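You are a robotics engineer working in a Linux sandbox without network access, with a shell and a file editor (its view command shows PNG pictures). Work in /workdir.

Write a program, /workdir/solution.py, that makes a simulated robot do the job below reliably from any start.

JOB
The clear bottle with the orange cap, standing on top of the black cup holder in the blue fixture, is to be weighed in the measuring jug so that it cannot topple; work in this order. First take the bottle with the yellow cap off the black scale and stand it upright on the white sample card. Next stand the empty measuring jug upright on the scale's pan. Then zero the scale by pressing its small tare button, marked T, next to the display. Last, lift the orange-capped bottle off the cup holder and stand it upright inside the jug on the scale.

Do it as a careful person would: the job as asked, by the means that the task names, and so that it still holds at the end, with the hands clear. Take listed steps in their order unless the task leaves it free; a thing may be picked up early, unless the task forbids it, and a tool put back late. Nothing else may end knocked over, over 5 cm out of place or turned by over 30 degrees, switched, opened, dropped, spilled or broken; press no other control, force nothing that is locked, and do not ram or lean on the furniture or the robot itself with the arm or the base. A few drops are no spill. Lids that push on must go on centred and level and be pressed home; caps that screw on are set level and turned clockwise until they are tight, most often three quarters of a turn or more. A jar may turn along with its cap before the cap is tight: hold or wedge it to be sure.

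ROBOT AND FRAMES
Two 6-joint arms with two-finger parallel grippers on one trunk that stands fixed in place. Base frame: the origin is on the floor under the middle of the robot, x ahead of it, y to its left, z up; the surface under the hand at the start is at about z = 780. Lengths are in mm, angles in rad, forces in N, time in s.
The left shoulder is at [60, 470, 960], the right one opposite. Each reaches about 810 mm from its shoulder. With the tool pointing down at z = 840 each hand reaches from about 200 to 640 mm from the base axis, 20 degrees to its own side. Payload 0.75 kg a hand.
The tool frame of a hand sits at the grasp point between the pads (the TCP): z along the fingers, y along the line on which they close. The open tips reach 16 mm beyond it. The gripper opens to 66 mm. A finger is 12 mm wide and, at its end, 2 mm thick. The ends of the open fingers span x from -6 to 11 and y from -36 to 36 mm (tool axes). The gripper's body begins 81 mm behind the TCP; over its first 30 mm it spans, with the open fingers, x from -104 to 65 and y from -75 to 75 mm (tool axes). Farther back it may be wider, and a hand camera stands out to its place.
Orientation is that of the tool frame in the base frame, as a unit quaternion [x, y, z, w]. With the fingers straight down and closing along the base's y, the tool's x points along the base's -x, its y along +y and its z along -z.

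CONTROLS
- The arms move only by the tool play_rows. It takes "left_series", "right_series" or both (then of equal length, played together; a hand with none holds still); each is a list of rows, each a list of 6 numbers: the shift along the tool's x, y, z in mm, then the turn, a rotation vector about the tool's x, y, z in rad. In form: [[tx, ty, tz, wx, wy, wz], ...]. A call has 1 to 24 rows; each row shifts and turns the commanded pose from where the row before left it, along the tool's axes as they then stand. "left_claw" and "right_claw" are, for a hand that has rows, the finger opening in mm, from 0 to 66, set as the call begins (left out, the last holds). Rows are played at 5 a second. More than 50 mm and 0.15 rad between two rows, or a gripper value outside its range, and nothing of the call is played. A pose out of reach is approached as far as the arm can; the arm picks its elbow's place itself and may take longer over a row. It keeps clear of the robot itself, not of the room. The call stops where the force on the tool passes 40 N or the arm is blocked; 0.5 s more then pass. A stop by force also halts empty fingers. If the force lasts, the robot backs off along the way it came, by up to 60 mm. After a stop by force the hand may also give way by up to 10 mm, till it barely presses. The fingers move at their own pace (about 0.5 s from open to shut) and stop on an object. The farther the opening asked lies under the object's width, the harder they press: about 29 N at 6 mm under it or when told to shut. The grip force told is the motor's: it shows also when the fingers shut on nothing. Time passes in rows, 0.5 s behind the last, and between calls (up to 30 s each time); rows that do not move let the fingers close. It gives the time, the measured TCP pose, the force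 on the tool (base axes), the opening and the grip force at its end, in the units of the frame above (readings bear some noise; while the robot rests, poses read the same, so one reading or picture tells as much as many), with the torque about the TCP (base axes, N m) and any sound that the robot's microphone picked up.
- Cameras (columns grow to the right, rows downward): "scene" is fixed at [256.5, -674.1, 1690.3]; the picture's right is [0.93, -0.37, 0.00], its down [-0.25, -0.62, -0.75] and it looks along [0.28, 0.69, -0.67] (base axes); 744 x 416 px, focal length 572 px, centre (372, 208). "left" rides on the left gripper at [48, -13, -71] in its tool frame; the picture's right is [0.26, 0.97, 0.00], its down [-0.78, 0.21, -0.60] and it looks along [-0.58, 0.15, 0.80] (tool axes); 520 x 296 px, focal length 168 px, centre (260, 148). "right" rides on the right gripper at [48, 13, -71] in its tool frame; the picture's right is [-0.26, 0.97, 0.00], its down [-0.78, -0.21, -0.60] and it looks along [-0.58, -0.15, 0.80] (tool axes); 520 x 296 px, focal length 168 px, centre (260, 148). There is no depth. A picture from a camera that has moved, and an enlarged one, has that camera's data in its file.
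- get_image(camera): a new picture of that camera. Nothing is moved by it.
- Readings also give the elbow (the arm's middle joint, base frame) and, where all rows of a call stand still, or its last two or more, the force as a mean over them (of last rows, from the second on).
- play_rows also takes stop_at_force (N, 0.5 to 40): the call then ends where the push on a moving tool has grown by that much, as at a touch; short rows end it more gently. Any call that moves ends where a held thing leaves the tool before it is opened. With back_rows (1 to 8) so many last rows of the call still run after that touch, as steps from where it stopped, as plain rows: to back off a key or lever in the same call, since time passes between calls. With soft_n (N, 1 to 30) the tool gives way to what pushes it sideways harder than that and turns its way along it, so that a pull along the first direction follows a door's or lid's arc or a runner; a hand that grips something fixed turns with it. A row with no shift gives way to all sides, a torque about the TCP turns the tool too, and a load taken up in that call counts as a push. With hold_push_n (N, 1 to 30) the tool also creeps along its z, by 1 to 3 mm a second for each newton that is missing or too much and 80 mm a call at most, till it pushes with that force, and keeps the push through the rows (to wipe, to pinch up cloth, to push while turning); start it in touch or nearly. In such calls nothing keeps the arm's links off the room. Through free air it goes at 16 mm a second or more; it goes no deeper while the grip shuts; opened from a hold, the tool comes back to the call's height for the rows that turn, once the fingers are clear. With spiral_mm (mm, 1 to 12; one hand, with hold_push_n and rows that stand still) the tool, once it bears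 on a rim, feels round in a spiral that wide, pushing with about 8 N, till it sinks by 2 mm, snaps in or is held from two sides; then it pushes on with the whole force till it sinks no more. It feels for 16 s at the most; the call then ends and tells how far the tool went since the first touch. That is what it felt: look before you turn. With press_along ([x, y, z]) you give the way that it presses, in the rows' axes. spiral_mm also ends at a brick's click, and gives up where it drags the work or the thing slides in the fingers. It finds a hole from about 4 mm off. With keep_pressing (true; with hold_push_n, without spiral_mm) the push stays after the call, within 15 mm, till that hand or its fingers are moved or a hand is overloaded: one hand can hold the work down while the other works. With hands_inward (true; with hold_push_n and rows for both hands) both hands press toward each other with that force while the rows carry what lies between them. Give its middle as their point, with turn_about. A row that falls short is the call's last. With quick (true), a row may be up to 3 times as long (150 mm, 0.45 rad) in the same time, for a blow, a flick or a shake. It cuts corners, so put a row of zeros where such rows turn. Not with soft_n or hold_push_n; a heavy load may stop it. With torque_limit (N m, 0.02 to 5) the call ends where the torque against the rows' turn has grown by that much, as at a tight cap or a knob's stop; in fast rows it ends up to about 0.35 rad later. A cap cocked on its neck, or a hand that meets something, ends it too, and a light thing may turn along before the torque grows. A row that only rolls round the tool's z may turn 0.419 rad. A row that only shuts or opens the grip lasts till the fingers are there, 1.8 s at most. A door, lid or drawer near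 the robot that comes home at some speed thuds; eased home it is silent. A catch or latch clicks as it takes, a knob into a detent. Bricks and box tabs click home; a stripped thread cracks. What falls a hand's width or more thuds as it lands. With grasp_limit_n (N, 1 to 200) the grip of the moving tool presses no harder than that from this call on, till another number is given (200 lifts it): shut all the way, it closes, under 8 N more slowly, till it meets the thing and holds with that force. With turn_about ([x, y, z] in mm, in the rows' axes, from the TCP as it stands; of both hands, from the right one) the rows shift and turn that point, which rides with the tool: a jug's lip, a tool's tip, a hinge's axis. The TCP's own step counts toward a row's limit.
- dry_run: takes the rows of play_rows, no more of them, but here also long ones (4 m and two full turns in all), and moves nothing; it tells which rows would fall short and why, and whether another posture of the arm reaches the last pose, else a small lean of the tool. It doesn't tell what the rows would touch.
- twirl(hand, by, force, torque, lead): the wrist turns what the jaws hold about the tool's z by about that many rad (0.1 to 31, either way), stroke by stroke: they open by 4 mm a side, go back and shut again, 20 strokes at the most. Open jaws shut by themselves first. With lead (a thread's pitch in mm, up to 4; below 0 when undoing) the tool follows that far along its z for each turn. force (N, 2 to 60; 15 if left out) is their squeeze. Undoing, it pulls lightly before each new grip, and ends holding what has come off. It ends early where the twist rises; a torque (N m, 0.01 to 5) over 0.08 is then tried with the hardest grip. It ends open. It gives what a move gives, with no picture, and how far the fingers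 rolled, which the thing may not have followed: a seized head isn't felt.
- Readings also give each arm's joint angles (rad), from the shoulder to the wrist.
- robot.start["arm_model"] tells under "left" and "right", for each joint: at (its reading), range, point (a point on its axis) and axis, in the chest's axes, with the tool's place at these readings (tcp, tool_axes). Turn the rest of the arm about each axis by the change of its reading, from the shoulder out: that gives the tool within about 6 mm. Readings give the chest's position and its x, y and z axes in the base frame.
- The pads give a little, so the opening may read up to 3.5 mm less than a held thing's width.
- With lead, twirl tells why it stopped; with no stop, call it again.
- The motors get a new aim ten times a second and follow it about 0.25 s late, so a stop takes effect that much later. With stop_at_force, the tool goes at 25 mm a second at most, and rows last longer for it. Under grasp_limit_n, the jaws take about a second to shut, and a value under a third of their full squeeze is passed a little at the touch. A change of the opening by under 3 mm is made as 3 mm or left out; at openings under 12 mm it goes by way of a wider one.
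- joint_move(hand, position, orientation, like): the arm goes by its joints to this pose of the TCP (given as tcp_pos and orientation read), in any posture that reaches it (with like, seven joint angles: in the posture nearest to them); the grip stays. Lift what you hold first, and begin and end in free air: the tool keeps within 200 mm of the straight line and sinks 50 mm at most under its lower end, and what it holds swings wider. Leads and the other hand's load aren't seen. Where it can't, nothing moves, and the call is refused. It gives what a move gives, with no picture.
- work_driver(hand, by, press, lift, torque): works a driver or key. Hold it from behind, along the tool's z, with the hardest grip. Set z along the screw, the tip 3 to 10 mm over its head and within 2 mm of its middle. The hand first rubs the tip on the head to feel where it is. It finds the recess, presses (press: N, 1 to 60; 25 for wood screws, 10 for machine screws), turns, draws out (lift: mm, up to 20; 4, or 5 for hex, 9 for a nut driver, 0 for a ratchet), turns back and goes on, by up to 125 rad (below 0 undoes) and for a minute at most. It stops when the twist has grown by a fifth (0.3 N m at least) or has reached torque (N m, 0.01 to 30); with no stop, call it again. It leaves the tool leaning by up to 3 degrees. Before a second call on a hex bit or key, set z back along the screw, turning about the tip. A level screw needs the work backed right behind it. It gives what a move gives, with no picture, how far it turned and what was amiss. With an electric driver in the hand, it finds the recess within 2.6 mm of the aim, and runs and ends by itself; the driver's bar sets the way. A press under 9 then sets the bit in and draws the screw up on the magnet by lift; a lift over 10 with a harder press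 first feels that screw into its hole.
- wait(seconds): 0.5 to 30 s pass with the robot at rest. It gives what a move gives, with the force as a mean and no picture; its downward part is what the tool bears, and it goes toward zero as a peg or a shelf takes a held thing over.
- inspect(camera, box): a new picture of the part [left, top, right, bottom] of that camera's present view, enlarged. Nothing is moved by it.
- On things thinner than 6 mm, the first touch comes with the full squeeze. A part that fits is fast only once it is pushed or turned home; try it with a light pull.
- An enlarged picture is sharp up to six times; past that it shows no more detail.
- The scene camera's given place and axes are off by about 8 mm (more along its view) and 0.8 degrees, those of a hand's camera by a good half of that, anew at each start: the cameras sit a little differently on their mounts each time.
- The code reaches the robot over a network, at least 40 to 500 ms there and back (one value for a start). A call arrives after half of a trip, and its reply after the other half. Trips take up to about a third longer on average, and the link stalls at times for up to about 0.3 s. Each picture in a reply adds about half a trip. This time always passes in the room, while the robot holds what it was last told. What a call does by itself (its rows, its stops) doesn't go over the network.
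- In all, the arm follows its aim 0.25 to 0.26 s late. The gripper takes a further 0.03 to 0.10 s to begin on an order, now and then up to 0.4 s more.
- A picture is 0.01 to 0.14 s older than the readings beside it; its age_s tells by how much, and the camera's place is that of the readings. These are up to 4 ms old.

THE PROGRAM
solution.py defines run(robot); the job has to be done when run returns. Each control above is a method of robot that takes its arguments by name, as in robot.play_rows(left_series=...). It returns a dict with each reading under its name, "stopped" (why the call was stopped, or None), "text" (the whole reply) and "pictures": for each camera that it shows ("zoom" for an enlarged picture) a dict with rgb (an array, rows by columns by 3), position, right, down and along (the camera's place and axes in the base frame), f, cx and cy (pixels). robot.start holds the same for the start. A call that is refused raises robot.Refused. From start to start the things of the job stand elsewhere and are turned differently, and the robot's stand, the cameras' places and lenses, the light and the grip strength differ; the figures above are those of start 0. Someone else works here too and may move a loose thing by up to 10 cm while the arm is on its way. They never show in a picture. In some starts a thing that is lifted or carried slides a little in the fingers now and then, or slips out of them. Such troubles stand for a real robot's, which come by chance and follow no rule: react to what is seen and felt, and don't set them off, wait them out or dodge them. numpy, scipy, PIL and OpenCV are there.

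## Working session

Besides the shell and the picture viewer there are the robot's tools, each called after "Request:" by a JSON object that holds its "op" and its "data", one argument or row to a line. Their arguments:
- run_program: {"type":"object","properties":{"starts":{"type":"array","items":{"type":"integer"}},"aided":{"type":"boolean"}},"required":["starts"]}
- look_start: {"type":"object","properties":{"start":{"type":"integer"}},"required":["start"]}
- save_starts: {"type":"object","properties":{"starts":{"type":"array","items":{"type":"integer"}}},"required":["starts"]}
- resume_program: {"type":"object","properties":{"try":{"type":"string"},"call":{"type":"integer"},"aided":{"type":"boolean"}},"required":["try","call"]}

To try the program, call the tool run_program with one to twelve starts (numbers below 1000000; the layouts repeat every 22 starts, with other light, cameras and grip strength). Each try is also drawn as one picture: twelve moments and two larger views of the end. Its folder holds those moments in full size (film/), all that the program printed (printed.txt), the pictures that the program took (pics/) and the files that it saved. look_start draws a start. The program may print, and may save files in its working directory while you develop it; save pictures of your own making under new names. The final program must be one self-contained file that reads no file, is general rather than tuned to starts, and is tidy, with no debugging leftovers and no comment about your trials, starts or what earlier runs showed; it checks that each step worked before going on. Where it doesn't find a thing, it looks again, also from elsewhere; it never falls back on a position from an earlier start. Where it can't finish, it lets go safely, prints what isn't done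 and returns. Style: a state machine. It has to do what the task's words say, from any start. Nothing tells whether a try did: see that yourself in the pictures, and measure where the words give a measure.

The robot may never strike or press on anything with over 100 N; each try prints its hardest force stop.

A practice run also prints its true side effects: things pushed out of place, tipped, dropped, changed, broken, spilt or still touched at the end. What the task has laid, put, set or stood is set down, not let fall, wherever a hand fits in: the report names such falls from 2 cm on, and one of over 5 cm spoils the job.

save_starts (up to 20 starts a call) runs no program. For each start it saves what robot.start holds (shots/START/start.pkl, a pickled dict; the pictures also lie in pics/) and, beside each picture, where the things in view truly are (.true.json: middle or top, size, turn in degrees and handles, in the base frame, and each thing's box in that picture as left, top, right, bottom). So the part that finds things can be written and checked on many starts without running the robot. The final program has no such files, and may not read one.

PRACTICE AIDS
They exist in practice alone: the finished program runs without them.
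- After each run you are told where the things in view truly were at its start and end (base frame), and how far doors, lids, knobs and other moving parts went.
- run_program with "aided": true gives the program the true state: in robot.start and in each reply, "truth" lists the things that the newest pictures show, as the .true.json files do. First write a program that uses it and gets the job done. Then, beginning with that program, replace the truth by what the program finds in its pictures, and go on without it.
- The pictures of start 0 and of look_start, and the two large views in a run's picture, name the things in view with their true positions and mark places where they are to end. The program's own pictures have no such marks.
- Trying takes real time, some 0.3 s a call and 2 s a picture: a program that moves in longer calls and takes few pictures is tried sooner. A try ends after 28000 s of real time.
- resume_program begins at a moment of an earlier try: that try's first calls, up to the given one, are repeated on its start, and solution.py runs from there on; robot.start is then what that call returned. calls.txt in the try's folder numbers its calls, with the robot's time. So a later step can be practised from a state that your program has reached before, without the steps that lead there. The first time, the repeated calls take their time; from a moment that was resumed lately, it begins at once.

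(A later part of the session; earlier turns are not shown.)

Request:
{"op": "run_program", "data": {
  "starts": [107,120,121,122,123,124,125,126,127,128,129,130],
  "aided": true
}}

```text
start 107: the program ran to its end; ended at 138 s after 79 calls; force stops 2, the hardest at 40 N; side effects: none; picture: runs/018_start107/film.png
truly, at the start (base frame, mm): spare bottle with the yellow cap middle [398.0, -244.0, 893.0], turned -90.0 degrees; test card top [554.0, 42.0, 782.0], turned -27.0 degrees; measuring jug middle [357.0, 30.0, 852.0], turned 140.0 degrees; bench scale pan top [398.0, -244.0, 798.0], turned -90.0 degrees; bench scale tare button middle [294.0, -299.0, 799.0], slid to -0.0 (shut 0.0, open 2.0); plastic bottle middle [761.0, -350.0, 1111.0], turned 144.0 degrees; jug top [368.0, 21.0, 784.0], turned 140.0 degrees; bottle cap middle [398.0, -244.0, 983.0], turned -90.0 degrees; bottle cap middle [650.0, 446.0, 1000.0], turned -60.0 degrees; sample bottle two middle [610.0, 566.0, 875.0], turned -98.0 degrees; bench scale middle [380.0, -244.0, 789.0], turned -90.0 degrees; tall bottle middle [650.0, 446.0, 893.0], turned -60.0 degrees
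truly, at the end (base frame, mm): spare bottle with the yellow cap middle [566.0, 46.0, 878.0], turned -78.0 degrees; test card top [554.0, 42.0, 782.0], turned -27.0 degrees; measuring jug middle [357.0, 30.0, 852.0], turned 140.0 degrees; bench scale pan top [398.0, -244.0, 798.0], turned -90.0 degrees; plastic bottle middle [761.0, -350.0, 1111.0], turned 144.0 degrees; bottle cap middle [566.0, 46.0, 967.0], turned -78.0 degrees; test card middle [554.0, 42.0, 781.0], turned -23.0 degrees; left probe tip middle [814.0, -171.0, 1008.0], slid to 3.0 (shut 0.0, open 4.0); black star knob middle [669.0, -276.0, 960.0], turned to 0.0 degrees (shut 0.0, open 270.0); front probe tip middle [725.0, -254.0, 1004.0], slid to 3.3 (shut 0.0, open 4.0); clamp lever middle [624.0, -295.0, 954.0], turned to 0.0 degrees (shut 0.0, open 75.0); rubber stamp middle [700.0, 306.0, 819.0], turned -90.0 degrees; front hold-down finger middle [696.0, -320.0, 1019.0], turned to 0.0 degrees (shut 0.0, open 80.0); bench scale middle [380.0, -244.0, 789.0], turned -90.0 degrees; ink pad middle [910.0, 120.0, 788.0], turned -90.0 degrees; twin cup holder middle [815.0, -293.0, 969.0], turned -129.0 degrees
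truly, parts that move: bench scale tare button slides from 0 (shut) to 2 (open) mm: -0 at the start, -0 to -0 on the way, -0 at the end; clamp lever turns from 0 (shut) to 75 (open) degrees: 0 at the start, 0 to 0 on the way, 0 at the end; brass thumb screw turns from 0 (shut) to 360 (open) degrees: 0 at the start, 0 to 0 on the way, 0 at the end; black star knob turns from 0 (shut) to 270 (open) degrees: 0 at the start, 0 to 0 on the way, 0 at the end; front hold-down finger turns from 0 (shut) to 80 (open) degrees: 0 at the start, 0 to 0 on the way, 0 at the end; front probe tip slides from 0 (shut) to 4 (open) mm: 3.3 at the start, 3.3 to 3.3 on the way, 3.3 at the end; left probe tip slides from 0 (shut) to 4 (open) mm: 3 at the start, 3 to 3 on the way, 3 at the end
Setback in put down: the right arm was stopped: stopped in row 1 (right hand): the force on the tool passed its limit at 40 N (the readings are from after the stop); the commanded pose is now the measured one
Setback in carry: the right arm was stopped: stopped in row 3 (right hand): the force on the tool passed its limit at 40 N (the readings are from after the stop); the commanded pose is now the measured one
Setback in carry: there is no way for the yellow-capped bottle
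Setback in carry: there is no way for the yellow-capped bottle
Setback in carry: there is no way for the yellow-capped bottle
Setback in carry: there is no way for the yellow-capped bottle
Setback in carry: there is no way for the yellow-capped bottle
Setback in carry: there is no way for the yellow-capped bottle
Setback in put back: there is no way for the yellow-capped bottle
Setback in stand below: the right hand does not reach
Setback in clear hands: the right hand does not reach
Not done: stand the jug on the scale
Not done: zero the scale
Not done: stand the orange-capped bottle in the jug

start 120: the program ran to its end; ended at 356 s after 238 calls; force stops 1, the hardest at 40 N; side effects: none; picture: runs/018_start120/film.png
truly, at the start (base frame, mm): spare bottle with the yellow cap middle [398.0, -271.0, 893.0], turned -90.0 degrees; test card top [608.0, 44.0, 782.0], turned 77.0 degrees; measuring jug middle [405.0, -64.0, 852.0], turned 24.0 degrees; bench scale pan top [398.0, -271.0, 798.0], turned -90.0 degrees; bench scale tare button middle [294.0, -326.0, 799.0], slid to -0.0 (shut 0.0, open 2.0); plastic bottle middle [737.0, -285.0, 1111.0], turned 69.0 degrees; bottle cap middle [398.0, -271.0, 983.0], turned -90.0 degrees; bottle cap middle [650.0, 419.0, 1000.0], turned -60.0 degrees; sample bottle two middle [610.0, 539.0, 875.0], turned -98.0 degrees; bench scale middle [380.0, -271.0, 789.0], turned -90.0 degrees; clamp lever middle [624.0, -295.0, 954.0], turned to 0.0 degrees (shut 0.0, open 75.0); tall bottle middle [650.0, 419.0, 893.0], turned -60.0 degrees
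truly, at the end (base frame, mm): spare bottle with the yellow cap middle [614.0, 44.0, 878.0], turned -75.0 degrees; measuring jug middle [412.0, -281.0, 870.0], turned -58.0 degrees; bench scale pan top [398.0, -271.0, 798.0], turned -90.0 degrees; plastic bottle middle [405.0, -273.0, 897.0], turned 83.0 degrees; jug top [404.0, -269.0, 802.0], turned -58.0 degrees; bottle cap middle [405.0, -273.0, 987.0], turned 83.0 degrees; hex key middle [520.0, -510.0, 782.0], turned -70.0 degrees; sample bottle two middle [610.0, 539.0, 875.0], turned -98.0 degrees; spanner middle [505.0, -720.0, 784.0], turned -96.0 degrees
truly, parts that move: bench scale tare button slides from 0 (shut) to 2 (open) mm: -0 at the start, -0 to 1.4 on the way, -0 at the end; clamp lever turns from 0 (shut) to 75 (open) degrees: 0 at the start, 0 to 0 on the way, 0 at the end; black star knob turns from 0 (shut) to 270 (open) degrees: 0 at the start, 0 to 0 on the way, 0 at the end; front hold-down finger turns from 0 (shut) to 80 (open) degrees: 0 at the start, 0 to 0 on the way, 0 at the end; brass thumb screw turns from 0 (shut) to 360 (open) degrees: 0 at the start, 0 to 0 on the way, 0 at the end; front probe tip slides from 0 (shut) to 4 (open) mm: 3.2 at the start, 3.2 to 3.4 on the way, 3.4 at the end; rear hold-down finger turns from 0 (shut) to 80 (open) degrees: -0 at the start, -0 to -0 on the way, -0 at the end
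Setback in put down: the right arm was stopped: stopped in row 3 (right hand): the force on the tool passed its limit at 40 N (the readings are from after the stop); the commanded pose is now the measured one
The job is done.

start 121: the program ran to its end; ended at 313 s after 228 calls; force stops 0; side effects: none; picture: runs/018_start121/film.png
truly, at the start (base frame, mm): spare bottle with the yellow cap middle [398.0, -74.0, 893.0], turned -90.0 degrees; test card top [652.0, 302.0, 782.0], turned -58.0 degrees; measuring jug middle [297.0, 166.0, 852.0], turned 180.0 degrees; bench scale pan top [398.0, -74.0, 798.0], turned -90.0 degrees; plastic bottle middle [748.0, -284.0, 1111.0], turned 47.0 degrees; bottle cap middle [650.0, 616.0, 1000.0], turned -60.0 degrees; clamp lever middle [624.0, -295.0, 954.0], turned to 0.0 degrees (shut 0.0, open 75.0); hex key middle [520.0, -510.0, 782.0], turned -70.0 degrees; bottle cap middle [398.0, -74.0, 983.0], turned -90.0 degrees; front hold-down finger middle [696.0, -320.0, 1019.0], turned to 0.0 degrees (shut 0.0, open 80.0)
truly, at the end (base frame, mm): spare bottle with the yellow cap middle [652.0, 299.0, 878.0], turned -47.0 degrees; test card top [652.0, 302.0, 782.0], turned -58.0 degrees; measuring jug middle [388.0, -65.0, 870.0], turned 114.0 degrees; bench scale tare button middle [294.0, -129.0, 799.0], slid to -0.0 (shut 0.0, open 2.0); plastic bottle middle [397.0, -72.0, 897.0], turned 82.0 degrees; hex key middle [520.0, -510.0, 782.0], turned -70.0 degrees; spanner middle [505.0, -720.0, 784.0], turned -96.0 degrees
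truly, parts that move: clamp lever turns from 0 (shut) to 75 (open) degrees: 0 at the start, 0 to 0 on the way, 0 at the end; front hold-down finger turns from 0 (shut) to 80 (open) degrees: 0 at the start, 0 to 0 on the way, 0 at the end; bench scale tare button slides from 0 (shut) to 2 (open) mm: -0 at the start, -0 to 0.8 on the way, -0 at the end; black star knob turns from 0 (shut) to 270 (open) degrees: 0 at the start, 0 to 0 on the way, 0 at the end; front probe tip slides from 0 (shut) to 4 (open) mm: 3.2 at the start, 3.2 to 3.4 on the way, 3.4 at the end; height gauge on key slides from 0 (shut) to 3 (open) mm: -0 at the start, -0 to -0 on the way, -0 at the end; brass thumb screw turns from 0 (shut) to 360 (open) degrees: 0 at the start, 0 to 0 on the way, 0 at the end; rear hold-down finger turns from 0 (shut) to 80 (open) degrees: -0 at the start, -0 to -0 on the way, -0 at the end
The job is done.

start 122: the program ran to its end; ended at 368 s after 239 calls; force stops 0; side effects: none; picture: runs/018_start122/film.png
truly, at the start (base frame, mm): spare bottle with the yellow cap middle [398.0, -153.0, 893.0], turned -90.0 degrees; test card top [639.0, 126.0, 782.0], turned -12.0 degrees; measuring jug middle [389.0, 104.0, 852.0], turned 38.0 degrees; bench scale pan top [398.0, -153.0, 798.0], turned -90.0 degrees; bench scale tare button middle [294.0, -208.0, 799.0], slid to -0.0 (shut 0.0, open 2.0); plastic bottle middle [762.0, -393.0, 1111.0], turned 82.0 degrees; bottle cap middle [398.0, -153.0, 983.0], turned -90.0 degrees; bottle cap middle [650.0, 537.0, 1000.0], turned -60.0 degrees; clamp lever middle [624.0, -395.0, 954.0], turned to 0.0 degrees (shut 0.0, open 75.0); front hold-down finger middle [696.0, -420.0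, 1019.0], turned to 0.0 degrees (shut 0.0, open 80.0); black star knob middle [669.0, -376.0, 960.0], turned to 0.0 degrees (shut 0.0, open 270.0)
truly, at the end (base frame, mm): spare bottle with the yellow cap middle [638.0, 127.0, 878.0], turned -59.0 degrees; test card top [639.0, 126.0, 782.0], turned -12.0 degrees; measuring jug middle [412.0, -150.0, 870.0], turned -10.0 degrees; plastic bottle middle [398.0, -145.0, 897.0], turned 120.0 degrees; hex key middle [520.0, -610.0, 782.0], turned -70.0 degrees; clamp lever middle [624.0, -395.0, 954.0], turned to 0.0 degrees (shut 0.0, open 75.0); brass thumb screw middle [636.0, -402.0, 921.0], turned to 0.0 degrees (shut 0.0, open 360.0)
truly, parts that move: bench scale tare button slides from 0 (shut) to 2 (open) mm: -0 at the start, -0 to 2 on the way, -0 at the end; clamp lever turns from 0 (shut) to 75 (open) degrees: 0 at the start, 0 to 0 on the way, 0 at the end; front hold-down finger turns from 0 (shut) to 80 (open) degrees: 0 at the start, 0 to 0 on the way, 0 at the end; black star knob turns from 0 (shut) to 270 (open) degrees: 0 at the start, 0 to 0 on the way, 0 at the end; brass thumb screw turns from 0 (shut) to 360 (open) degrees: 0 at the start, 0 to 0 on the way, 0 at the end; front probe tip slides from 0 (shut) to 4 (open) mm: 3.2 at the start, 3.2 to 3.4 on the way, 3.4 at the end; rear hold-down finger turns from 0 (shut) to 80 (open) degrees: -0 at the start, -0 to -0 on the way, -0 at the end
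The job is done.

start 123: the program ran to its end; ended at 421 s after 243 calls; force stops 0; side effects: none; picture: runs/018_start123/film.png
truly, at the start (base frame, mm): spare bottle with the yellow cap middle [398.0, -17.0, 893.0], turned -90.0 degrees; test card top [703.0, 304.0, 782.0], turned -103.0 degrees; measuring jug middle [441.0, 320.0, 852.0], turned -110.0 degrees; bench scale pan top [398.0, -17.0, 798.0], turned -90.0 degrees; bench scale tare button middle [294.0, -72.0, 799.0], slid to -0.0 (shut 0.0, open 2.0); plastic bottle middle [745.0, -248.0, 1111.0], turned -180.0 degrees; bottle cap middle [398.0, -17.0, 983.0], turned -90.0 degrees; hex key middle [520.0, -460.0, 782.0], turned -70.0 degrees; clamp lever middle [624.0, -245.0, 954.0], turned to 0.0 degrees (shut 0.0, open 75.0)
truly, at the end (base frame, mm): spare bottle with the yellow cap middle [703.0, 305.0, 878.0], turned -49.0 degrees; test card top [703.0, 304.0, 782.0], turned -103.0 degrees; measuring jug middle [405.0, -35.0, 870.0], turned -83.0 degrees; bench scale pan top [398.0, -17.0, 798.0], turned -90.0 degrees; bench scale tare button middle [294.0, -72.0, 799.0], slid to -0.0 (shut 0.0, open 2.0); plastic bottle middle [407.0, -18.0, 897.0], turned -145.0 degrees; jug top [403.0, -20.0, 802.0], turned -83.0 degrees; bottle cap middle [650.0, 673.0, 1000.0], turned -60.0 degrees; spanner middle [505.0, -670.0, 784.0], turned -96.0 degrees
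truly, parts that move: bench scale tare button slides from 0 (shut) to 2 (open) mm: -0 at the start, -0 to 1.9 on the way, -0 at the end; clamp lever turns from 0 (shut) to 75 (open) degrees: 0 at the start, 0 to 0 on the way, 0 at the end; brass thumb screw turns from 0 (shut) to 360 (open) degrees: 0 at the start, 0 to 0 on the way, 0 at the end; black star knob turns from 0 (shut) to 270 (open) degrees: 0 at the start, 0 to 0 on the way, 0 at the end; front probe tip slides from 0 (shut) to 4 (open) mm: 3.2 at the start, 3.2 to 3.4 on the way, 3.4 at the end; front hold-down finger turns from 0 (shut) to 80 (open) degrees: 0 at the start, 0 to 0 on the way, 0 at the end; height gauge on key slides from 0 (shut) to 3 (open) mm: -0 at the start, -0 to -0 on the way, -0 at the end; rear hold-down finger turns from 0 (shut) to 80 (open) degrees: -0 at the start, -0 to -0 on the way, -0 at the end
The job is done.

start 124: the program ran to its end; ended at 362 s after 220 calls; force stops 0; side effects: none; picture: runs/018_start124/film.png
truly, at the start (base frame, mm): spare bottle with the yellow cap middle [398.0, -81.0, 893.0], turned -90.0 degrees; test card top [640.0, 300.0, 782.0], turned 56.0 degrees; measuring jug middle [389.0, 167.0, 852.0], turned -169.0 degrees; bench scale pan top [398.0, -81.0, 798.0], turned -90.0 degrees; bench scale tare button middle [294.0, -136.0, 799.0], slid to -0.0 (shut 0.0, open 2.0); plastic bottle middle [749.0, -258.0, 1111.0], turned 41.0 degrees; bottle cap middle [650.0, 609.0, 1000.0], turned -60.0 degrees; clamp lever middle [624.0, -295.0, 954.0], turned to 0.0 degrees (shut 0.0, open 75.0); hex key middle [520.0, -510.0, 782.0], turned -70.0 degrees; bottle cap middle [398.0, -81.0, 983.0], turned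 -90.0 degrees; front hold-down finger middle [696.0, -320.0, 1019.0], turned to 0.0 degrees (shut 0.0, open 80.0)
truly, at the end (base frame, mm): spare bottle with the yellow cap middle [633.0, 304.0, 878.0], turned -48.0 degrees; test card top [639.0, 300.0, 782.0], turned 56.0 degrees; measuring jug middle [385.0, -69.0, 870.0], turned 117.0 degrees; bench scale tare button middle [294.0, -136.0, 799.0], slid to -0.0 (shut 0.0, open 2.0); plastic bottle middle [395.0, -81.0, 897.0], turned 73.0 degrees; hex key middle [520.0, -510.0, 782.0], turned -70.0 degrees; spanner middle [505.0, -720.0, 784.0], turned -96.0 degrees; bottle cap middle [633.0, 304.0, 967.0], turned -48.0 degrees
truly, parts that move: bench scale tare button slides from 0 (shut) to 2 (open) mm: -0 at the start, -0 to 1.9 on the way, -0 at the end; clamp lever turns from 0 (shut) to 75 (open) degrees: 0 at the start, 0 to 0 on the way, 0 at the end; front hold-down finger turns from 0 (shut) to 80 (open) degrees: 0 at the start, 0 to 0 on the way, 0 at the end; black star knob turns from 0 (shut) to 270 (open) degrees: 0 at the start, 0 to 0 on the way, 0 at the end; brass thumb screw turns from 0 (shut) to 360 (open) degrees: 0 at the start, 0 to 0 on the way, 0 at the end; rear hold-down finger turns from 0 (shut) to 80 (open) degrees: -0 at the start, -0 to -0 on the way, -0 at the end; front probe tip slides from 0 (shut) to 4 (open) mm: 3.4 at the start, 3.4 to 3.4 on the way, 3.4 at the end
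The job is done.

start 125: the program ran to its end; ended at 339 s after 237 calls; force stops 0; side effects: none; picture: runs/018_start125/film.png
truly, at the start (base frame, mm): spare bottle with the yellow cap middle [398.0, -96.0, 893.0], turned -90.0 degrees; test card top [665.0, 262.0, 782.0], turned 111.0 degrees; measuring jug middle [425.0, 236.0, 852.0], turned 81.0 degrees; bench scale pan top [398.0, -96.0, 798.0], turned -90.0 degrees; bench scale tare button middle [294.0, -151.0, 799.0], slid to -0.0 (shut 0.0, open 2.0); plastic bottle middle [742.0, -262.0, 1111.0], turned -74.0 degrees; bottle cap middle [650.0, 594.0, 1000.0], turned -60.0 degrees; clamp lever middle [624.0, -295.0, 954.0], turned to 0.0 degrees (shut 0.0, open 75.0); bottle cap middle [398.0, -96.0, 983.0], turned -90.0 degrees; hex key middle [520.0, -510.0, 782.0], turned -70.0 degrees; front hold-down finger middle [696.0, -320.0, 1019.0], turned to 0.0 degrees (shut 0.0, open 80.0)
truly, at the end (base frame, mm): spare bottle with the yellow cap middle [665.0, 263.0, 878.0], turned -50.0 degrees; test card top [665.0, 262.0, 782.0], turned 111.0 degrees; measuring jug middle [391.0, -84.0, 870.0], turned 116.0 degrees; bench scale tare button middle [294.0, -151.0, 799.0], slid to -0.0 (shut 0.0, open 2.0); plastic bottle middle [407.0, -102.0, 897.0], turned -42.0 degrees; hex key middle [520.0, -510.0, 782.0], turned -70.0 degrees; spanner middle [505.0, -720.0, 784.0], turned -96.0 degrees
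truly, parts that move: bench scale tare button slides from 0 (shut) to 2 (open) mm: -0 at the start, -0 to 2 on the way, -0 at the end; clamp lever turns from 0 (shut) to 75 (open) degrees: 0 at the start, 0 to 0 on the way, 0 at the end; front hold-down finger turns from 0 (shut) to 80 (open) degrees: 0 at the start, 0 to 0 on the way, 0 at the end; black star knob turns from 0 (shut) to 270 (open) degrees: 0 at the start, 0 to 0 on the way, 0 at the end; brass thumb screw turns from 0 (shut) to 360 (open) degrees: 0 at the start, 0 to 0 on the way, 0 at the end; rear hold-down finger turns from 0 (shut) to 80 (open) degrees: -0 at the start, -0 to -0 on the way, -0 at the end; front probe tip slides from 0 (shut) to 4 (open) mm: 3.4 at the start, 3.4 to 3.4 on the way, 3.4 at the end
The job is done.

start 126: the program ran to its end; ended at 327 s after 215 calls; force stops 0; side effects: none; picture: runs/018_start126/film.png
truly, at the start (base frame, mm): spare bottle with the yellow cap middle [398.0, 70.0, 893.0], turned -90.0 degrees; test card top [648.0, 290.0, 782.0], turned -93.0 degrees; measuring jug middle [362.0, 261.0, 852.0], turned 157.0 degrees; bench scale pan top [398.0, 70.0, 798.0], turned -90.0 degrees; bench scale tare button middle [294.0, 15.0, 799.0], slid to -0.0 (shut 0.0, open 2.0); plastic bottle middle [735.0, -239.0, 1111.0], turned 68.0 degrees; hex key middle [520.0, -460.0, 782.0], turned -70.0 degrees; clamp lever middle [624.0, -245.0, 954.0], turned to 0.0 degrees (shut 0.0, open 75.0); bottle cap middle [398.0, 70.0, 983.0], turned -90.0 degrees
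truly, at the end (base frame, mm): spare bottle with the yellow cap middle [649.0, 289.0, 878.0], turned -58.0 degrees; test card top [648.0, 290.0, 782.0], turned -93.0 degrees; measuring jug middle [387.0, 86.0, 870.0], turned 124.0 degrees; bench scale pan top [398.0, 70.0, 798.0], turned -90.0 degrees; bench scale tare button middle [294.0, 15.0, 799.0], slid to -0.0 (shut 0.0, open 2.0); plastic bottle middle [406.0, 76.0, 897.0], turned 107.0 degrees; jug top [395.0, 74.0, 802.0], turned 124.0 degrees; tall bottle middle [650.0, 760.0, 893.0], turned -60.0 degrees; spanner middle [505.0, -670.0, 784.0], turned -96.0 degrees; hex key middle [520.0, -460.0, 782.0], turned -70.0 degrees
truly, parts that move: bench scale tare button slides from 0 (shut) to 2 (open) mm: -0 at the start, -0 to 1.6 on the way, -0 at the end; clamp lever turns from 0 (shut) to 75 (open) degrees: 0 at the start, 0 to 0 on the way, 0 at the end; black star knob turns from 0 (shut) to 270 (open) degrees: 0 at the start, 0 to 0 on the way, 0 at the end; brass thumb screw turns from 0 (shut) to 360 (open) degrees: 0 at the start, 0 to 0 on the way, 0 at the end; front hold-down finger turns from 0 (shut) to 80 (open) degrees: 0 at the start, 0 to 0 on the way, 0 at the end; rear hold-down finger turns from 0 (shut) to 80 (open) degrees: -0 at the start, -0 to -0 on the way, -0 at the end
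The job is done.

start 127: the program ran to its end; ended at 351 s after 217 calls; force stops 0; side effects: none; picture: runs/018_start127/film.png
truly, at the start (base frame, mm): spare bottle with the yellow cap middle [398.0, -312.0, 893.0], turned -90.0 degrees; test card top [571.0, 70.0, 782.0], turned 114.0 degrees; measuring jug middle [287.0, -54.0, 852.0], turned -177.0 degrees; bench scale pan top [398.0, -312.0, 798.0], turned -90.0 degrees; bench scale tare button middle [294.0, -367.0, 799.0], slid to -0.0 (shut 0.0, open 2.0); plastic bottle middle [768.0, -314.0, 1111.0], turned 102.0 degrees; bottle cap middle [398.0, -312.0, 983.0], turned -90.0 degrees; bottle cap middle [650.0, 378.0, 1000.0], turned -60.0 degrees; sample bottle two middle [610.0, 498.0, 875.0], turned -98.0 degrees; clamp lever middle [624.0, -295.0, 954.0], turned to 0.0 degrees (shut 0.0, open 75.0); bench scale middle [380.0, -312.0, 789.0], turned -90.0 degrees
truly, at the end (base frame, mm): spare bottle with the yellow cap middle [570.0, 73.0, 878.0], turned -69.0 degrees; test card top [572.0, 70.0, 782.0], turned 114.0 degrees; measuring jug middle [388.0, -299.0, 870.0], turned 134.0 degrees; bench scale pan top [398.0, -312.0, 798.0], turned -90.0 degrees; bench scale tare button middle [294.0, -367.0, 799.0], slid to -0.0 (shut 0.0, open 2.0); plastic bottle middle [405.0, -312.0, 897.0], turned 115.0 degrees; jug top [398.0, -309.0, 802.0], turned 134.0 degrees; bottle cap middle [405.0, -312.0, 987.0], turned 115.0 degrees; hex key middle [520.0, -510.0, 782.0], turned -70.0 degrees; bench scale middle [380.0, -312.0, 789.0], turned -90.0 degrees; spanner middle [505.0, -720.0, 784.0], turned -96.0 degrees
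truly, parts that move: bench scale tare button slides from 0 (shut) to 2 (open) mm: -0 at the start, -0 to 1 on the way, -0 at the end; clamp lever turns from 0 (shut) to 75 (open) degrees: 0 at the start, 0 to 0 on the way, 0 at the end; front hold-down finger turns from 0 (shut) to 80 (open) degrees: 0 at the start, 0 to 0 on the way, 0 at the end; black star knob turns from 0 (shut) to 270 (open) degrees: 0 at the start, 0 to 0 on the way, 0 at the end; brass thumb screw turns from 0 (shut) to 360 (open) degrees: 0 at the start, 0 to 0 on the way, 0 at the end; front probe tip slides from 0 (shut) to 4 (open) mm: 3.2 at the start, 3.2 to 3.4 on the way, 3.4 at the end; rear hold-down finger turns from 0 (shut) to 80 (open) degrees: -0 at the start, -0 to -0 on the way, -0 at the end; rear steel lock screw turns from 0 (shut) to 180 (open) degrees: 0 at the start, 0 to 0 on the way, 0 at the end
The job is done.

start 128: the program ran to its end; ended at 397 s after 253 calls; force stops 0; side effects: none; picture: runs/018_start128/film.png
truly, at the start (base frame, mm): spare bottle with the yellow cap middle [398.0, -202.0, 893.0], turned -90.0 degrees; test card top [582.0, 239.0, 782.0], turned -8.0 degrees; measuring jug middle [375.0, 41.0, 852.0], turned -168.0 degrees; bench scale pan top [398.0, -202.0, 798.0], turned -90.0 degrees; bench scale tare button middle [294.0, -257.0, 799.0], slid to -0.0 (shut 0.0, open 2.0); plastic bottle middle [744.0, -256.0, 1111.0], turned -106.0 degrees; jug top [389.0, 44.0, 784.0], turned -168.0 degrees; bottle cap middle [398.0, -202.0, 983.0], turned -90.0 degrees; bottle cap middle [650.0, 488.0, 1000.0], turned -60.0 degrees; clamp lever middle [624.0, -295.0, 954.0], turned to 0.0 degrees (shut 0.0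, open 75.0); hex key middle [520.0, -510.0, 782.0], turned -70.0 degrees; front hold-down finger middle [696.0, -320.0, 1019.0], turned to 0.0 degrees (shut 0.0, open 80.0); tall bottle middle [650.0, 488.0, 893.0], turned -60.0 degrees; sample bottle two middle [610.0, 608.0, 875.0], turned -98.0 degrees
truly, at the end (base frame, mm): spare bottle with the yellow cap middle [592.0, 239.0, 878.0], turned -50.0 degrees; test card top [584.0, 239.0, 782.0], turned -8.0 degrees; measuring jug middle [401.0, -193.0, 870.0], turned 99.0 degrees; plastic bottle middle [407.0, -210.0, 897.0], turned -85.0 degrees; bottle cap middle [650.0, 488.0, 1000.0], turned -60.0 degrees; bottle cap middle [407.0, -210.0, 987.0], turned -85.0 degrees; hex key middle [520.0, -510.0, 782.0], turned -70.0 degrees; spanner middle [505.0, -720.0, 784.0], turned -96.0 degrees; tall bottle middle [650.0, 488.0, 893.0], turned -60.0 degrees
truly, parts that move: bench scale tare button slides from 0 (shut) to 2 (open) mm: -0 at the start, -0 to 1.8 on the way, -0 at the end; clamp lever turns from 0 (shut) to 75 (open) degrees: 0 at the start, 0 to 0 on the way, 0 at the end; front hold-down finger turns from 0 (shut) to 80 (open) degrees: 0 at the start, 0 to 0 on the way, 0 at the end; brass thumb screw turns from 0 (shut) to 360 (open) degrees: 0 at the start, 0 to 0 on the way, 0 at the end; black star knob turns from 0 (shut) to 270 (open) degrees: 0 at the start, 0 to 0 on the way, 0 at the end; front probe tip slides from 0 (shut) to 4 (open) mm: 3.2 at the start, 3.2 to 3.4 on the way, 3.4 at the end; left probe tip slides from 0 (shut) to 4 (open) mm: 3 at the start, 2.9 to 3 on the way, 2.9 at the end; rear hold-down finger turns from 0 (shut) to 80 (open) degrees: -0 at the start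, -0 to -0 on the way, -0 at the end
The job is done.

start 129: the program ran to its end; ended at 127 s after 67 calls; force stops 0; side effects: none; picture: runs/018_start129/film.png
truly, at the start (base frame, mm): spare bottle with the yellow cap middle [398.0, -244.0, 893.0], turned -90.0 degrees; test card top [554.0, 42.0, 782.0], turned -27.0 degrees; measuring jug middle [357.0, 30.0, 852.0], turned 140.0 degrees; bench scale pan top [398.0, -244.0, 798.0], turned -90.0 degrees; bench scale tare button middle [294.0, -299.0, 799.0], slid to -0.0 (shut 0.0, open 2.0); plastic bottle middle [761.0, -350.0, 1111.0], turned 144.0 degrees; bottle cap middle [398.0, -244.0, 983.0], turned -90.0 degrees; bottle cap middle [650.0, 446.0, 1000.0], turned -60.0 degrees; sample bottle two middle [610.0, 566.0, 875.0], turned -98.0 degrees; bench scale middle [380.0, -244.0, 789.0], turned -90.0 degrees; clamp lever middle [624.0, -295.0, 954.0], turned to 0.0 degrees (shut 0.0, open 75.0); tall bottle middle [650.0, 446.0, 893.0], turned -60.0 degrees
truly, at the end (base frame, mm): spare bottle with the yellow cap middle [561.0, 44.0, 878.0], turned -78.0 degrees; test card top [554.0, 42.0, 782.0], turned -27.0 degrees; measuring jug middle [357.0, 30.0, 852.0], turned 140.0 degrees; bench scale pan top [398.0, -244.0, 798.0], turned -90.0 degrees; plastic bottle middle [761.0, -350.0, 1111.0], turned 144.0 degrees; bottle cap middle [561.0, 44.0, 967.0], turned -78.0 degrees; test card middle [554.0, 42.0, 781.0], turned -23.0 degrees; left probe tip middle [814.0, -171.0, 1008.0], slid to 3.0 (shut 0.0, open 4.0); black star knob middle [669.0, -277.0, 960.0], turned to 0.0 degrees (shut 0.0, open 270.0); front probe tip middle [725.0, -254.0, 1004.0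], slid to 3.3 (shut 0.0, open 4.0); clamp lever middle [624.0, -295.0, 954.0], turned to 0.0 degrees (shut 0.0, open 75.0); rubber stamp middle [700.0, 306.0, 819.0], turned -90.0 degrees; front hold-down finger middle [696.0, -320.0, 1019.0], turned to 0.0 degrees (shut 0.0, open 80.0); bench scale middle [380.0, -244.0, 789.0], turned -90.0 degrees; ink pad middle [910.0, 120.0, 788.0], turned -90.0 degrees; twin cup holder middle [815.0, -293.0, 969.0], turned -129.0 degrees
truly, parts that move: bench scale tare button slides from 0 (shut) to 2 (open) mm: -0 at the start, -0 to -0 on the way, -0 at the end; clamp lever turns from 0 (shut) to 75 (open) degrees: 0 at the start, 0 to 0 on the way, 0 at the end; brass thumb screw turns from 0 (shut) to 360 (open) degrees: 0 at the start, 0 to 0 on the way, 0 at the end; black star knob turns from 0 (shut) to 270 (open) degrees: 0 at the start, 0 to 0 on the way, 0 at the end; front hold-down finger turns from 0 (shut) to 80 (open) degrees: 0 at the start, 0 to 0 on the way, 0 at the end; front probe tip slides from 0 (shut) to 4 (open) mm: 3.3 at the start, 3.3 to 3.3 on the way, 3.3 at the end; left probe tip slides from 0 (shut) to 4 (open) mm: 3 at the start, 3 to 3 on the way, 3 at the end
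Setback in put down: the right hand does not reach
Setback in recover: the right hand does not reach
Setback in recover: the right hand does not reach
Setback in recover: the right hand does not reach
Setback in recover: the right hand does not reach
Setback in recover: the right hand does not reach
Setback in recover: the right hand does not reach
Setback in recover: the right hand does not reach
Setback in recover: the right hand does not reach
Setback in recover: the right hand does not reach
Setback in recover: the right hand does not reach
Setback in recover: the right hand does not reach
Setback in recover: the right hand does not reach
Setback in clear hands: the right hand does not reach
Not done: stand the jug on the scale
Not done: zero the scale
Not done: stand the orange-capped bottle in the jug

start 130: the program ran to its end; ended at 448 s after 283 calls; force stops 0; side effects: none; picture: runs/018_start130/film.png
truly, at the start (base frame, mm): spare bottle with the yellow cap middle [311.0, -180.0, 893.0], turned -90.0 degrees; test card top [657.0, 111.0, 782.0], turned -11.0 degrees; measuring jug middle [351.0, 148.0, 852.0], turned -139.0 degrees; bench scale pan top [311.0, -180.0, 798.0], turned -90.0 degrees; bench scale tare button middle [207.0, -235.0, 799.0], slid to -0.0 (shut 0.0, open 2.0); plastic bottle middle [775.0, -351.0, 1111.0], turned 41.0 degrees; bottle cap middle [563.0, 510.0, 1000.0], turned -60.0 degrees; bottle cap middle [311.0, -180.0, 983.0], turned -90.0 degrees; tall bottle middle [563.0, 510.0, 893.0], turned -60.0 degrees; clamp lever middle [624.0, -345.0, 954.0], turned to 0.0 degrees (shut 0.0, open 75.0); sample bottle two middle [523.0, 630.0, 875.0], turned -98.0 degrees; front hold-down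 finger middle [696.0, -370.0, 1019.0], turned to 0.0 degrees (shut 0.0, open 80.0); black star knob middle [669.0, -326.0, 960.0], turned to 0.0 degrees (shut 0.0, open 270.0); hex key middle [520.0, -560.0, 782.0], turned -70.0 degrees
truly, at the end (base frame, mm): spare bottle with the yellow cap middle [657.0, 112.0, 878.0], turned -52.0 degrees; test card top [657.0, 111.0, 782.0], turned -11.0 degrees; measuring jug middle [299.0, -173.0, 870.0], turned 125.0 degrees; bench scale tare button middle [207.0, -235.0, 799.0], slid to -0.0 (shut 0.0, open 2.0); plastic bottle middle [308.0, -181.0, 897.0], turned 81.0 degrees; hex key middle [520.0, -560.0, 782.0], turned -70.0 degrees; bottle cap middle [308.0, -181.0, 987.0], turned 81.0 degrees; clamp lever middle [624.0, -345.0, 954.0], turned to 0.0 degrees (shut 0.0, open 75.0)
truly, parts that move: bench scale tare button slides from 0 (shut) to 2 (open) mm: -0 at the start, -0 to 0.2 on the way, -0 at the end; clamp lever turns from 0 (shut) to 75 (open) degrees: 0 at the start, 0 to 0 on the way, 0 at the end; front hold-down finger turns from 0 (shut) to 80 (open) degrees: 0 at the start, 0 to 0 on the way, 0 at the end; black star knob turns from 0 (shut) to 270 (open) degrees: 0 at the start, 0 to 0 on the way, 0 at the end; brass thumb screw turns from 0 (shut) to 360 (open) degrees: 0 at the start, 0 to 0 on the way, 0 at the end; front probe tip slides from 0 (shut) to 4 (open) mm: 3.3 at the start, 3.3 to 3.4 on the way, 3.4 at the end; rear hold-down finger turns from 0 (shut) to 80 (open) degrees: -0 at the start, -0 to -0 on the way, -0 at the end
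Setback in pick up: something holds the right hand back
The job is done.
```

```bash
cd /workdir; python3 w/rep.py 018 | cut -c1-520
```

```text
018_start107 Y13 J266 O540 apY@39 pk ca pd "Setback in put down: the right arm was stopped: stopped in row 1 (right hand): the force on the tool pas" recover@68 ca "Setback in carry: the right arm was stopped: stopped in row 3 (right hand): the force on the tool passed" recover@69 ca "Setback in carry: there is no way for the yellow-capped bottle" recover@69 ca "Setback in carry: there is no way for the yellow-capped bottle" recover@69 ca "Setback in carry: there is no way for the yellow-capped bottle" recover@69 c
018_start120 Y6 J7 O3 apY@41 pk ca pd "Setback in put down: the right arm was stopped: stopped in row 3 (right hand): the force on the tool pas" recover@86 apJ@99 pk ca pd tare@146 <click> apO@172 pk ca pd review@233 "The job is done." t356 n238 cpu51 Fmax35
018_start121 Y3 J6 O7 apY@38 pk ca pd apJ@76 MOVED J in approach [10, 18, -1, -1, 0] MOVED J in approach [32, 53, 0, -1, 0] apJ@83 pk ca pd tare@125 <click> <click> apO@156 pk ca pd review@223 "The job is done." t312 n228 cpu55 Fmax25
018_start122 Y1 J6 O2 apY@41 pk ca pd apJ@89 pk ca pd tare@139 <click> apO@167 pk ca pd review@235 "The job is done." t368 n239 cpu50 Fmax31
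018_start123 Y0 J7 O2 apY@35 pk ca pd apJ@77 pk ca pd apJ@121 tare@137 <click> apO@170 pk ca pd review@239 "The job is done." t420 n243 cpu52 Fmax27
018_start124 Y8 J6 O4 apY@36 pk ca pd apJ@77 pk ca pd tare@116 <click> apO@146 pk ca pd review@216 "The job is done." t362 n220 cpu47 Fmax27
018_start125 Y1 J1 O11 apY@36 pk ca pd apJ@82 pk ca pd tare@125 <click> apO@164 pk ca SLID O [1, -11, 1, 0, 0] pd review@233 "The job is done." t338 n237 cpu46 Fmax22
018_start126 Y2 J5 O11 apY@37 pk ca SLID Y [1, -1, -7, 0, 0] pd apJ@75 pk ca pd tare@114 <click> apO@148 pk ca pd review@211 "The job is done." t326 n215 cpu54 Fmax24
018_start127 Y3 J3 O7 apY@36 pk ca pd apJ@90 pk ca pd tare@127 <click> apO@154 pk ca pd review@213 "The job is done." t350 n217 cpu51 Fmax26
018_start128 Y7 J8 O5 apY@46 pk ca pd apJ@108 pk ca pd tare@160 <click> apO@186 pk ca pd review@249 "The job is done." t397 n253 cpu57 Fmax30
018_start129 Y8 J266 O540 apY@35 pk ca pd "Setback in put down: the right hand does not reach" recover@67 "Setback in recover: the right hand does not reach" recover@67 "Setback in recover: the right hand does not reach" recover@67 "Setback in recover: the right hand does not reach" recover@67 "Setback in recover: the right hand does not reach" recover@67 "Setback in recover: the right hand does not reach" recover@67 "Setback in recover: the right hand does not reach" recover@67 "Setback in recover: the right hand 
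018_start130 Y2 J6 O4 apY@41 pk ca pd apJ@87 pk ca pd tare@137 <click> apO@168 pk "Setback in pick up: something holds the right hand back" recover@194 apO@208 pk ca pd review@278 "The job is done." t446 n283 cpu53 Fmax35
```

```bash
cd /workdir; for s in 107 129; do awk '/== pick_up Y/,/== give_up/' runs/018_start$s/log.txt | grep -v "^    new\|err\|truth\|at S\|== rec" | cut -c1-210 | head -32; echo; done
```

```text
== pick_up Y t=71 call=43 cpu=29 
   glide r [398.0, -243.0, 1019.0] p45 t0 miss [-0.8  2.2  0.7] w 66.0 c 44 q3 2.16 F 14
  look None c 45 seen Y 
   glide r [398.0, -243.0, 997.0] p45 t0 miss [-0.8  0.  -2. ] w 66.0 c 46 q3 2.21 F 9
   glide r [398.0, -243.0, 985.0] p45 t0 miss [-0.1 -0.1  0.1] w 66.0 c 47 q3 2.24 F 9
      inhand Y [0, 0, -90, 0, 40] tcp [398.0, -243.0, 984.0] t 82.0 c 48 gf 27.2
   claw 0.0 40.0 miss [ 0.1  0.  -0.9]
== carry Y t=82 call=48 cpu=30 
   glide r [398.0, -243.0, 1013.0] p45 t0 miss [ 0.3  0.  -1.3] w 40.0 c 49 q3 2.17 F 12
   glide r [543.0, 28.0, 1013.0] p45 t0 miss [-0.6 -0.7  0.4] w 40.0 c 57 q3 0.68 F 24
  look None c 58 seen CJO Ss-0.67/1.0
== put_down Y t=106 call=58 cpu=31 
   glide r [549.0, 34.0, 993.0] p45 t0 miss [-2.3  1.5 -4.4] w 40.0 c 60 q3 0.65 F 17
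   glide r [549.0, 34.0, 993.0] p45 t0 miss [ 0.4  0.8 -2.4] w 40.0 c 61 q3 0.65 F 8
   glide r [555.0, 41.0, 983.0] p45 t0 miss [ 0.6 -1.4 -2.1] w 40.0 c 63 q3 0.56 F 26
 - release t=118 call=63
   touch r [555.0, 41.0, 971.0] p45 t0 miss [1.3 0.2 4. ] w 40.0 c 67 F 13
  STOPPED play_rows stopped in row 1 (right hand): the force on the tool passed its limit at 40 N (the readings are from after the stop); the commanded pose is now the measured one [] [([0.812, 0.906, 0.0, 0.60
PRINT Setback in put down: the right arm was stopped: stopped in row 1 (right hand): the force on the tool passed its limit at 40 N (the readings are from after the stop); the commanded pose is now the measured
== carry Y t=124 call=68 cpu=31 
  STOPPED play_rows stopped in row 3 (right hand): the force on the tool passed its limit at 40 N (the readings are from after the stop); the commanded pose is now the measured one [] [([0.812, 0.883, 0.0, 0.61
      inhand Y [3, -1, -91, 3, 40] tcp [557.0, 40.0, 992.0] t 124.8 c 69 gf 27.1
PRINT Setback in carry: the right arm was stopped: stopped in row 3 (right hand): the force on the tool passed its limit at 40 N (the readings are from after the stop); the commanded pose is now the measured on
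== carry Y t=125 call=69 cpu=31 
PRINT Setback in carry: there is no way for the yellow-capped bottle
== carry Y t=125 call=69 cpu=31 
PRINT Setback in carry: there is no way for the yellow-capped bottle
== carry Y t=125 call=69 cpu=31 
PRINT Setback in carry: there is no way for the yellow-capped bottle
== carry Y t=125 call=69 cpu=31 
PRINT Setback in carry: there is no way for the yellow-capped bottle
== carry Y t=125 call=69 cpu=31 

== pick_up Y t=68 call=39 cpu=28 
   glide r [397.0, -242.0, 1019.0] p45 t0 miss [-0.7  1.3 -0.7] w 66.1 c 40 q3 2.17 F 13
  look None c 41 seen Y 
   glide r [397.0, -242.0, 997.0] p45 t0 miss [0.5 0.  0.7] w 66.1 c 42 q3 2.22 F 9
   glide r [397.0, -242.0, 985.0] p45 t0 miss [ 0.6 -1.9 -1.7] w 66.1 c 43 q3 2.25 F 8
   glide r [397.0, -242.0, 985.0] p45 t0 miss [ 0.3 -2.2 -1.6] w 66.1 c 44 q3 2.24 F 15
   glide r [397.0, -242.0, 985.0] p45 t0 miss [ 0.3  0.  -1.2] w 66.1 c 45 q3 2.24 F 11
      inhand Y [-1, -2, -91, 0, 40] tcp [399.0, -242.0, 985.0] t 81.7 c 46 gf 30.6
   claw 0.0 39.9 miss [ 1.2 -0.2 -0.5]
== carry Y t=82 call=46 cpu=29 
   glide r [397.0, -242.0, 1013.0] p45 t0 miss [-1.2  0.3 -2.5] w 39.9 c 47 q3 2.19 F 11
      inhand Y [-4, -3, -90, 1, 40] tcp [534.0, 13.0, 1008.0] t 101.6 c 53 gf 31.4
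      inhand Y [-1, -3, -91, 1, 40] tcp [542.0, 29.0, 1021.0] t 106.3 c 55 gf 31.3
   glide r [541.0, 30.0, 1013.0] p45 t0 miss [ 0.8 -1.2  7.6] w 39.9 c 55 q3 0.69 F 24
   glide r [541.0, 30.0, 1013.0] p45 t0 miss [-0.3 -0.3 -1.6] w 39.9 c 56 q3 0.71 F 11
  look None c 57 seen CJO Ss-1.16/1.0
== put_down Y t=108 call=57 cpu=29 
   glide r [546.0, 36.0, 993.0] p45 t0 miss [ 0.9  1.6 15.6] w 39.9 c 59 q3 0.66 F 12
   glide r [546.0, 36.0, 993.0] p45 t0 miss [ 0.7 -0.7  0.3] w 39.9 c 60 q3 0.68 F 8
      inhand Y [-5, -3, -91, 1, 40] tcp [543.0, 31.0, 1015.0] t 116.4 c 61 gf 30.9
      inhand Y [-3, -3, -91, 0, 40] tcp [555.0, 43.0, 978.0] t 119.4 c 62 gf 30.9
   glide r [553.0, 43.0, 983.0] p45 t0 miss [ 1.7  0.2 -5. ] w 39.9 c 62 q3 0.56 F 36
 - release t=119 call=62
   touch r [553.0, 43.0, 980.0] p45 t0 miss [4.  2.7 4.3] w 39.9 c 63 F 13
      inhand Y [0, -3, -91, 1, 40] tcp [557.0, 46.0, 986.0] t 122.0 c 64 gf 31.0
   relax [557.0, 46.0, 985.0] p45 t0 miss [0.3 0.8 1.5]
    put Y [557.3  45.8 965.5  12. ]
   claw 41.9 41.8 miss [0.2 0.2 2.7]
   claw 46.9 46.7 miss [ 0.1 -0.1  1.5]
   claw 66.0 65.7 miss [ 0.1 -0.1  2.4]
PRINT Setback in put down: the right hand does not reach
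PRINT Setback in recover: the right hand does not reach
```

```bash
cd /workdir; f(){ awk "/$2/,/$3/" runs/018_start$1/log.txt | grep -v "^    new\|truth\|at S\|== rec" | cut -c1-${4:-150}; echo; }; f 120 "== put_down Y" "== approach J" | head -22; f 125 "== approach O" "== review" | grep -v "claw\|look None"; f 130 "== approach O" "Setback" | tail -12
```

```text
== put_down Y t=94 call=71 cpu=32 
      inhand Y [-3, -3, -90, 0, 38] tcp [599.0, 35.0, 988.0] t 98.0 c 73 gf 21.6
   glide r [600.0, 36.0, 993.0] p60 t0 miss [-0.9 -0.6 -5.6] w 38.0 c 73 q3 0.77 F 26
      inhand Y [0, -2, -89, 1, 38] tcp [601.0, 36.0, 993.0] t 99.1 c 74 gf 21.5
   glide r [600.0, 36.0, 993.0] p60 t0 miss [ 0.4  0.6 -0.6] w 38.0 c 74 q3 0.76 F 23
   glide r [607.0, 42.0, 983.0] p60 t0 miss [ 2.  -1.7  1.5] w 38.0 c 76 q3 0.68 F 15
 - release t=104 call=76
   touch r [607.0, 42.0, 971.0] p60 t0 miss [2.  0.4 7.1] w 38.0 c 80 F 12
   relax [609.0, 43.0, 978.0] p60 t0 miss [ 0.5  0.1 -1.5]
    put Y [610.4  43.6 965.5  12.3]
   claw 40.0 41.0 miss [ 0.4  0.  -1.1]
   claw 45.0 45.0 miss [ 0.3 -0.1 -1.3]
   claw 66.0 66.0 miss [ 0.3 -0.1 -1.3]
  STOPPED play_rows stopped in row 3 (right hand): the force on the tool passed its limit at 40 N (the readings are from after the stop); the commande
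PRINT Setback in put down: the right arm was stopped: stopped in row 3 (right hand): the force on the tool passed its limit at 40 N (the readings are 
   glide r [590.0, 24.0, 1047.0] p60 t0 miss [ 1.9  0.4 19.5] w 66.0 c 88 q3 0.75 F 30
   glide r [374.0, -177.0, 1120.0] p60 t0 miss [-6.2 -2.6 -4.4] w 66.0 c 94 q3 2.07 F 35
   jump r [278.0, -571.0, 1120.0] p0 t0 miss [ 0.1  1.  -1.9]
   jump l [278.0, 571.0, 1120.0] p0 t0 miss [-0.4  0.9  2.3]
  look None c 99 seen SCJYO Ys+2.13/1.0 Yz+1.35/1.0 Os+1.86/1.0 Oz+1.11/1.0
== approach J t=138 call=99 cpu=35 

== approach O t=253 call=164 cpu=43 
   jump r [470.0, -342.0, 1236.0] p90 t0 miss [-0.8  2.1 -1.2]
   glide r [671.0, -279.0, 1236.0] p90 t0 miss [ 0.5 -2.6 -2.3] w 66.0 c 169 q3 1.31 F 19
  look right c 171 seen SCJYO Oh-0.69/1.0
    err [ 5.2 -1.7  0.4] [-1.2 -0.   0.   3.9  2.2 -0.5  0.1  0.  -0. ] mount [  3.3   1.6 -10.9] 1.9
== pick_up O t=263 call=171 cpu=43 
   glide r [724.0, -262.0, 1236.0] p90 t0 miss [ 1.4 -0.2 -6.3] w 66.0 c 182 q3 0.96 F 19
   glide r [724.0, -262.0, 1236.0] p90 t0 miss [0.2 0.  0.1] w 66.0 c 183 q3 0.95 F 16
   glide r [732.0, -260.0, 1214.0] p90 t0 miss [ 0.2 -0.6  1.7] w 66.0 c 187 q3 0.96 F 7
   glide r [737.0, -258.0, 1202.0] p90 t0 miss [ 0.9 -1.8 -0.2] w 66.0 c 189 q3 0.98 F 7
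      inhand O [3, 0, -89, 2, 39] tcp [738.0, -260.0, 1201.0] t 281.7 c 190 gf 24.9
== carry O t=282 call=190 cpu=44 
      inhand O [4, -4, -89, 2, 39] tcp [736.0, -257.0, 1204.0] t 282.6 c 191 gf 24.5
   glide r [718.0, -264.0, 1251.0] p90 t0 miss [  6.9   6.5 -19.2] w 39.3 c 193 q3 0.93 F 14
   glide r [718.0, -264.0, 1251.0] p90 t0 miss [ 1.7  1.2 -5.5] w 39.3 c 194 q3 0.93 F 13
      inhand O [4, -7, -88, 2, 39] tcp [699.0, -266.0, 1282.0] t 287.1 c 195 gf 24.9
      inhand O [4, -5, -87, 2, 39] tcp [679.0, -245.0, 1250.0] t 291.0 c 199 gf 25.3
      inhand O [4, 0, -89, 2, 39] tcp [643.0, -226.0, 1253.0] t 292.0 c 200 gf 25.7
      inhand O [4, -11, -88, 2, 39] tcp [578.0, -193.0, 1254.0] t 293.1 c 201 gf 25.1
   glide r [395.0, -95.0, 1251.0] p90 t0 miss [-1.2 -4.5  6.7] w 39.3 c 205 q3 1.82 F 21
   glide r [395.0, -95.0, 1251.0] p90 t0 miss [-3.7 -0.7  3.2] w 39.3 c 206 q3 1.82 F 12
== put_down O t=298 call=207 cpu=44 
      inhand O [1, -9, -88, 2, 39] tcp [395.0, -95.0, 1228.0] t 299.5 c 208 gf 24.7
   glide r [395.0, -95.0, 1161.0] p90 t0 miss [ 2.1 -1.2 -0.3] w 39.3 c 210 q3 2.06 F 7
   glide r [395.0, -95.0, 1137.0] p90 t0 miss [-0.6  0.3 -1.4] w 39.3 c 211 q3 2.11 F 7
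   glide r [395.0, -95.0, 1123.0] p90 t0 miss [-0.8  0.1 -0.1] w 39.3 c 212 q3 2.14 F 8
   glide r [395.0, -95.0, 1103.0] p90 t0 miss [ 0.4 -0.6  0.2] w 39.3 c 213 q3 2.17 F 7
   glide r [395.0, -95.0, 1058.0] p90 t0 miss [ 0.7 -0.2  1. ] w 39.3 c 214 q3 2.24 F 8
   glide r [395.0, -95.0, 1012.0] p90 t0 miss [ 0.3 -0.  -0.4] w 39.3 c 215 q3 2.28 F 8
   glide r [395.0, -95.0, 1002.0] p90 t0 miss [ 0.2 -0.1 -0.7] w 39.3 c 216 q3 2.29 F 8
 - release t=311 call=216
   touch r [395.0, -95.0, 978.0] p90 t0 miss [0.5 0.1 7.3] w 39.3 c 224 F 11
   relax [395.0, -95.0, 985.0] p90 t0 miss [-0.3  0.2 -0. ]
    put O [397.1 -92.8 985.5  31.1]
   glide r [395.0, -95.0, 1019.0] p90 t0 miss [ 1.   0.  -0.2] w 66.0 c 229 q3 2.27 F 13
   glide r [359.0, -136.0, 1019.0] p90 t0 miss [-0.2  0.9  2.1] w 66.0 c 230 q3 2.47 F 14
  look right c 233 seen SCJYO Os+2.25/1.0 Oz+1.64/1.0 Jh-0.20/0.0 Yh+0.94/1.0 Oh+1.20/1.0
    err [ 5.4 -1.2 -1.1] [-1.4  0.1 -0.2  4.1  2.3 -0.6  0.3 -0.1 -0. ] mount [  3.3   1.6 -10.9] 1.9
== review - t=328 call=233 cpu=46 

   glide r [312.0, -182.0, 1023.0] p90 t0 miss [-0.9 -0.5  0.9] w 65.5 c 273 q3 2.69 F 15
   glide r [275.0, -224.0, 1023.0] p90 t0 miss [0.5 0.4 0.1] w 65.5 c 274 q3 2.86 F 17
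  look right c 278 seen SCJYO Ss+1.51/1.0 Sz+1.41/1.0 Os+1.99/1.0 Oz+1.40/1.0 Jh-0.23/0.0 Yh-0.17/0.0 Oh-0.79/1.0
    err [-0.3  0.9  0.3] [-0.4  0.3  0.   1.2 -1.  -3.  -0.  -0.  -0. ] mount [ 5.5 -1.  -1.7] 1.97
== review - t=434 call=278 cpu=51 
   glide r [310.0, -184.0, 1120.0] p90 t0 miss [ 1.3 -0.5  2.6] w 65.5 c 279 q3 2.52 F 12
   jump r [278.0, -571.0, 1120.0] p0 t0 miss [ 3.2  0.3 -2.3]
   jump l [278.0, 571.0, 1120.0] p0 t0 miss [-1.4  0.3 -2.1]
  look None c 283 seen SCJYO Ss+1.51/1.0 Sz+1.42/1.0
PRINT The job is done.
end t 446.4 calls 283 cpu 52.632835363
```

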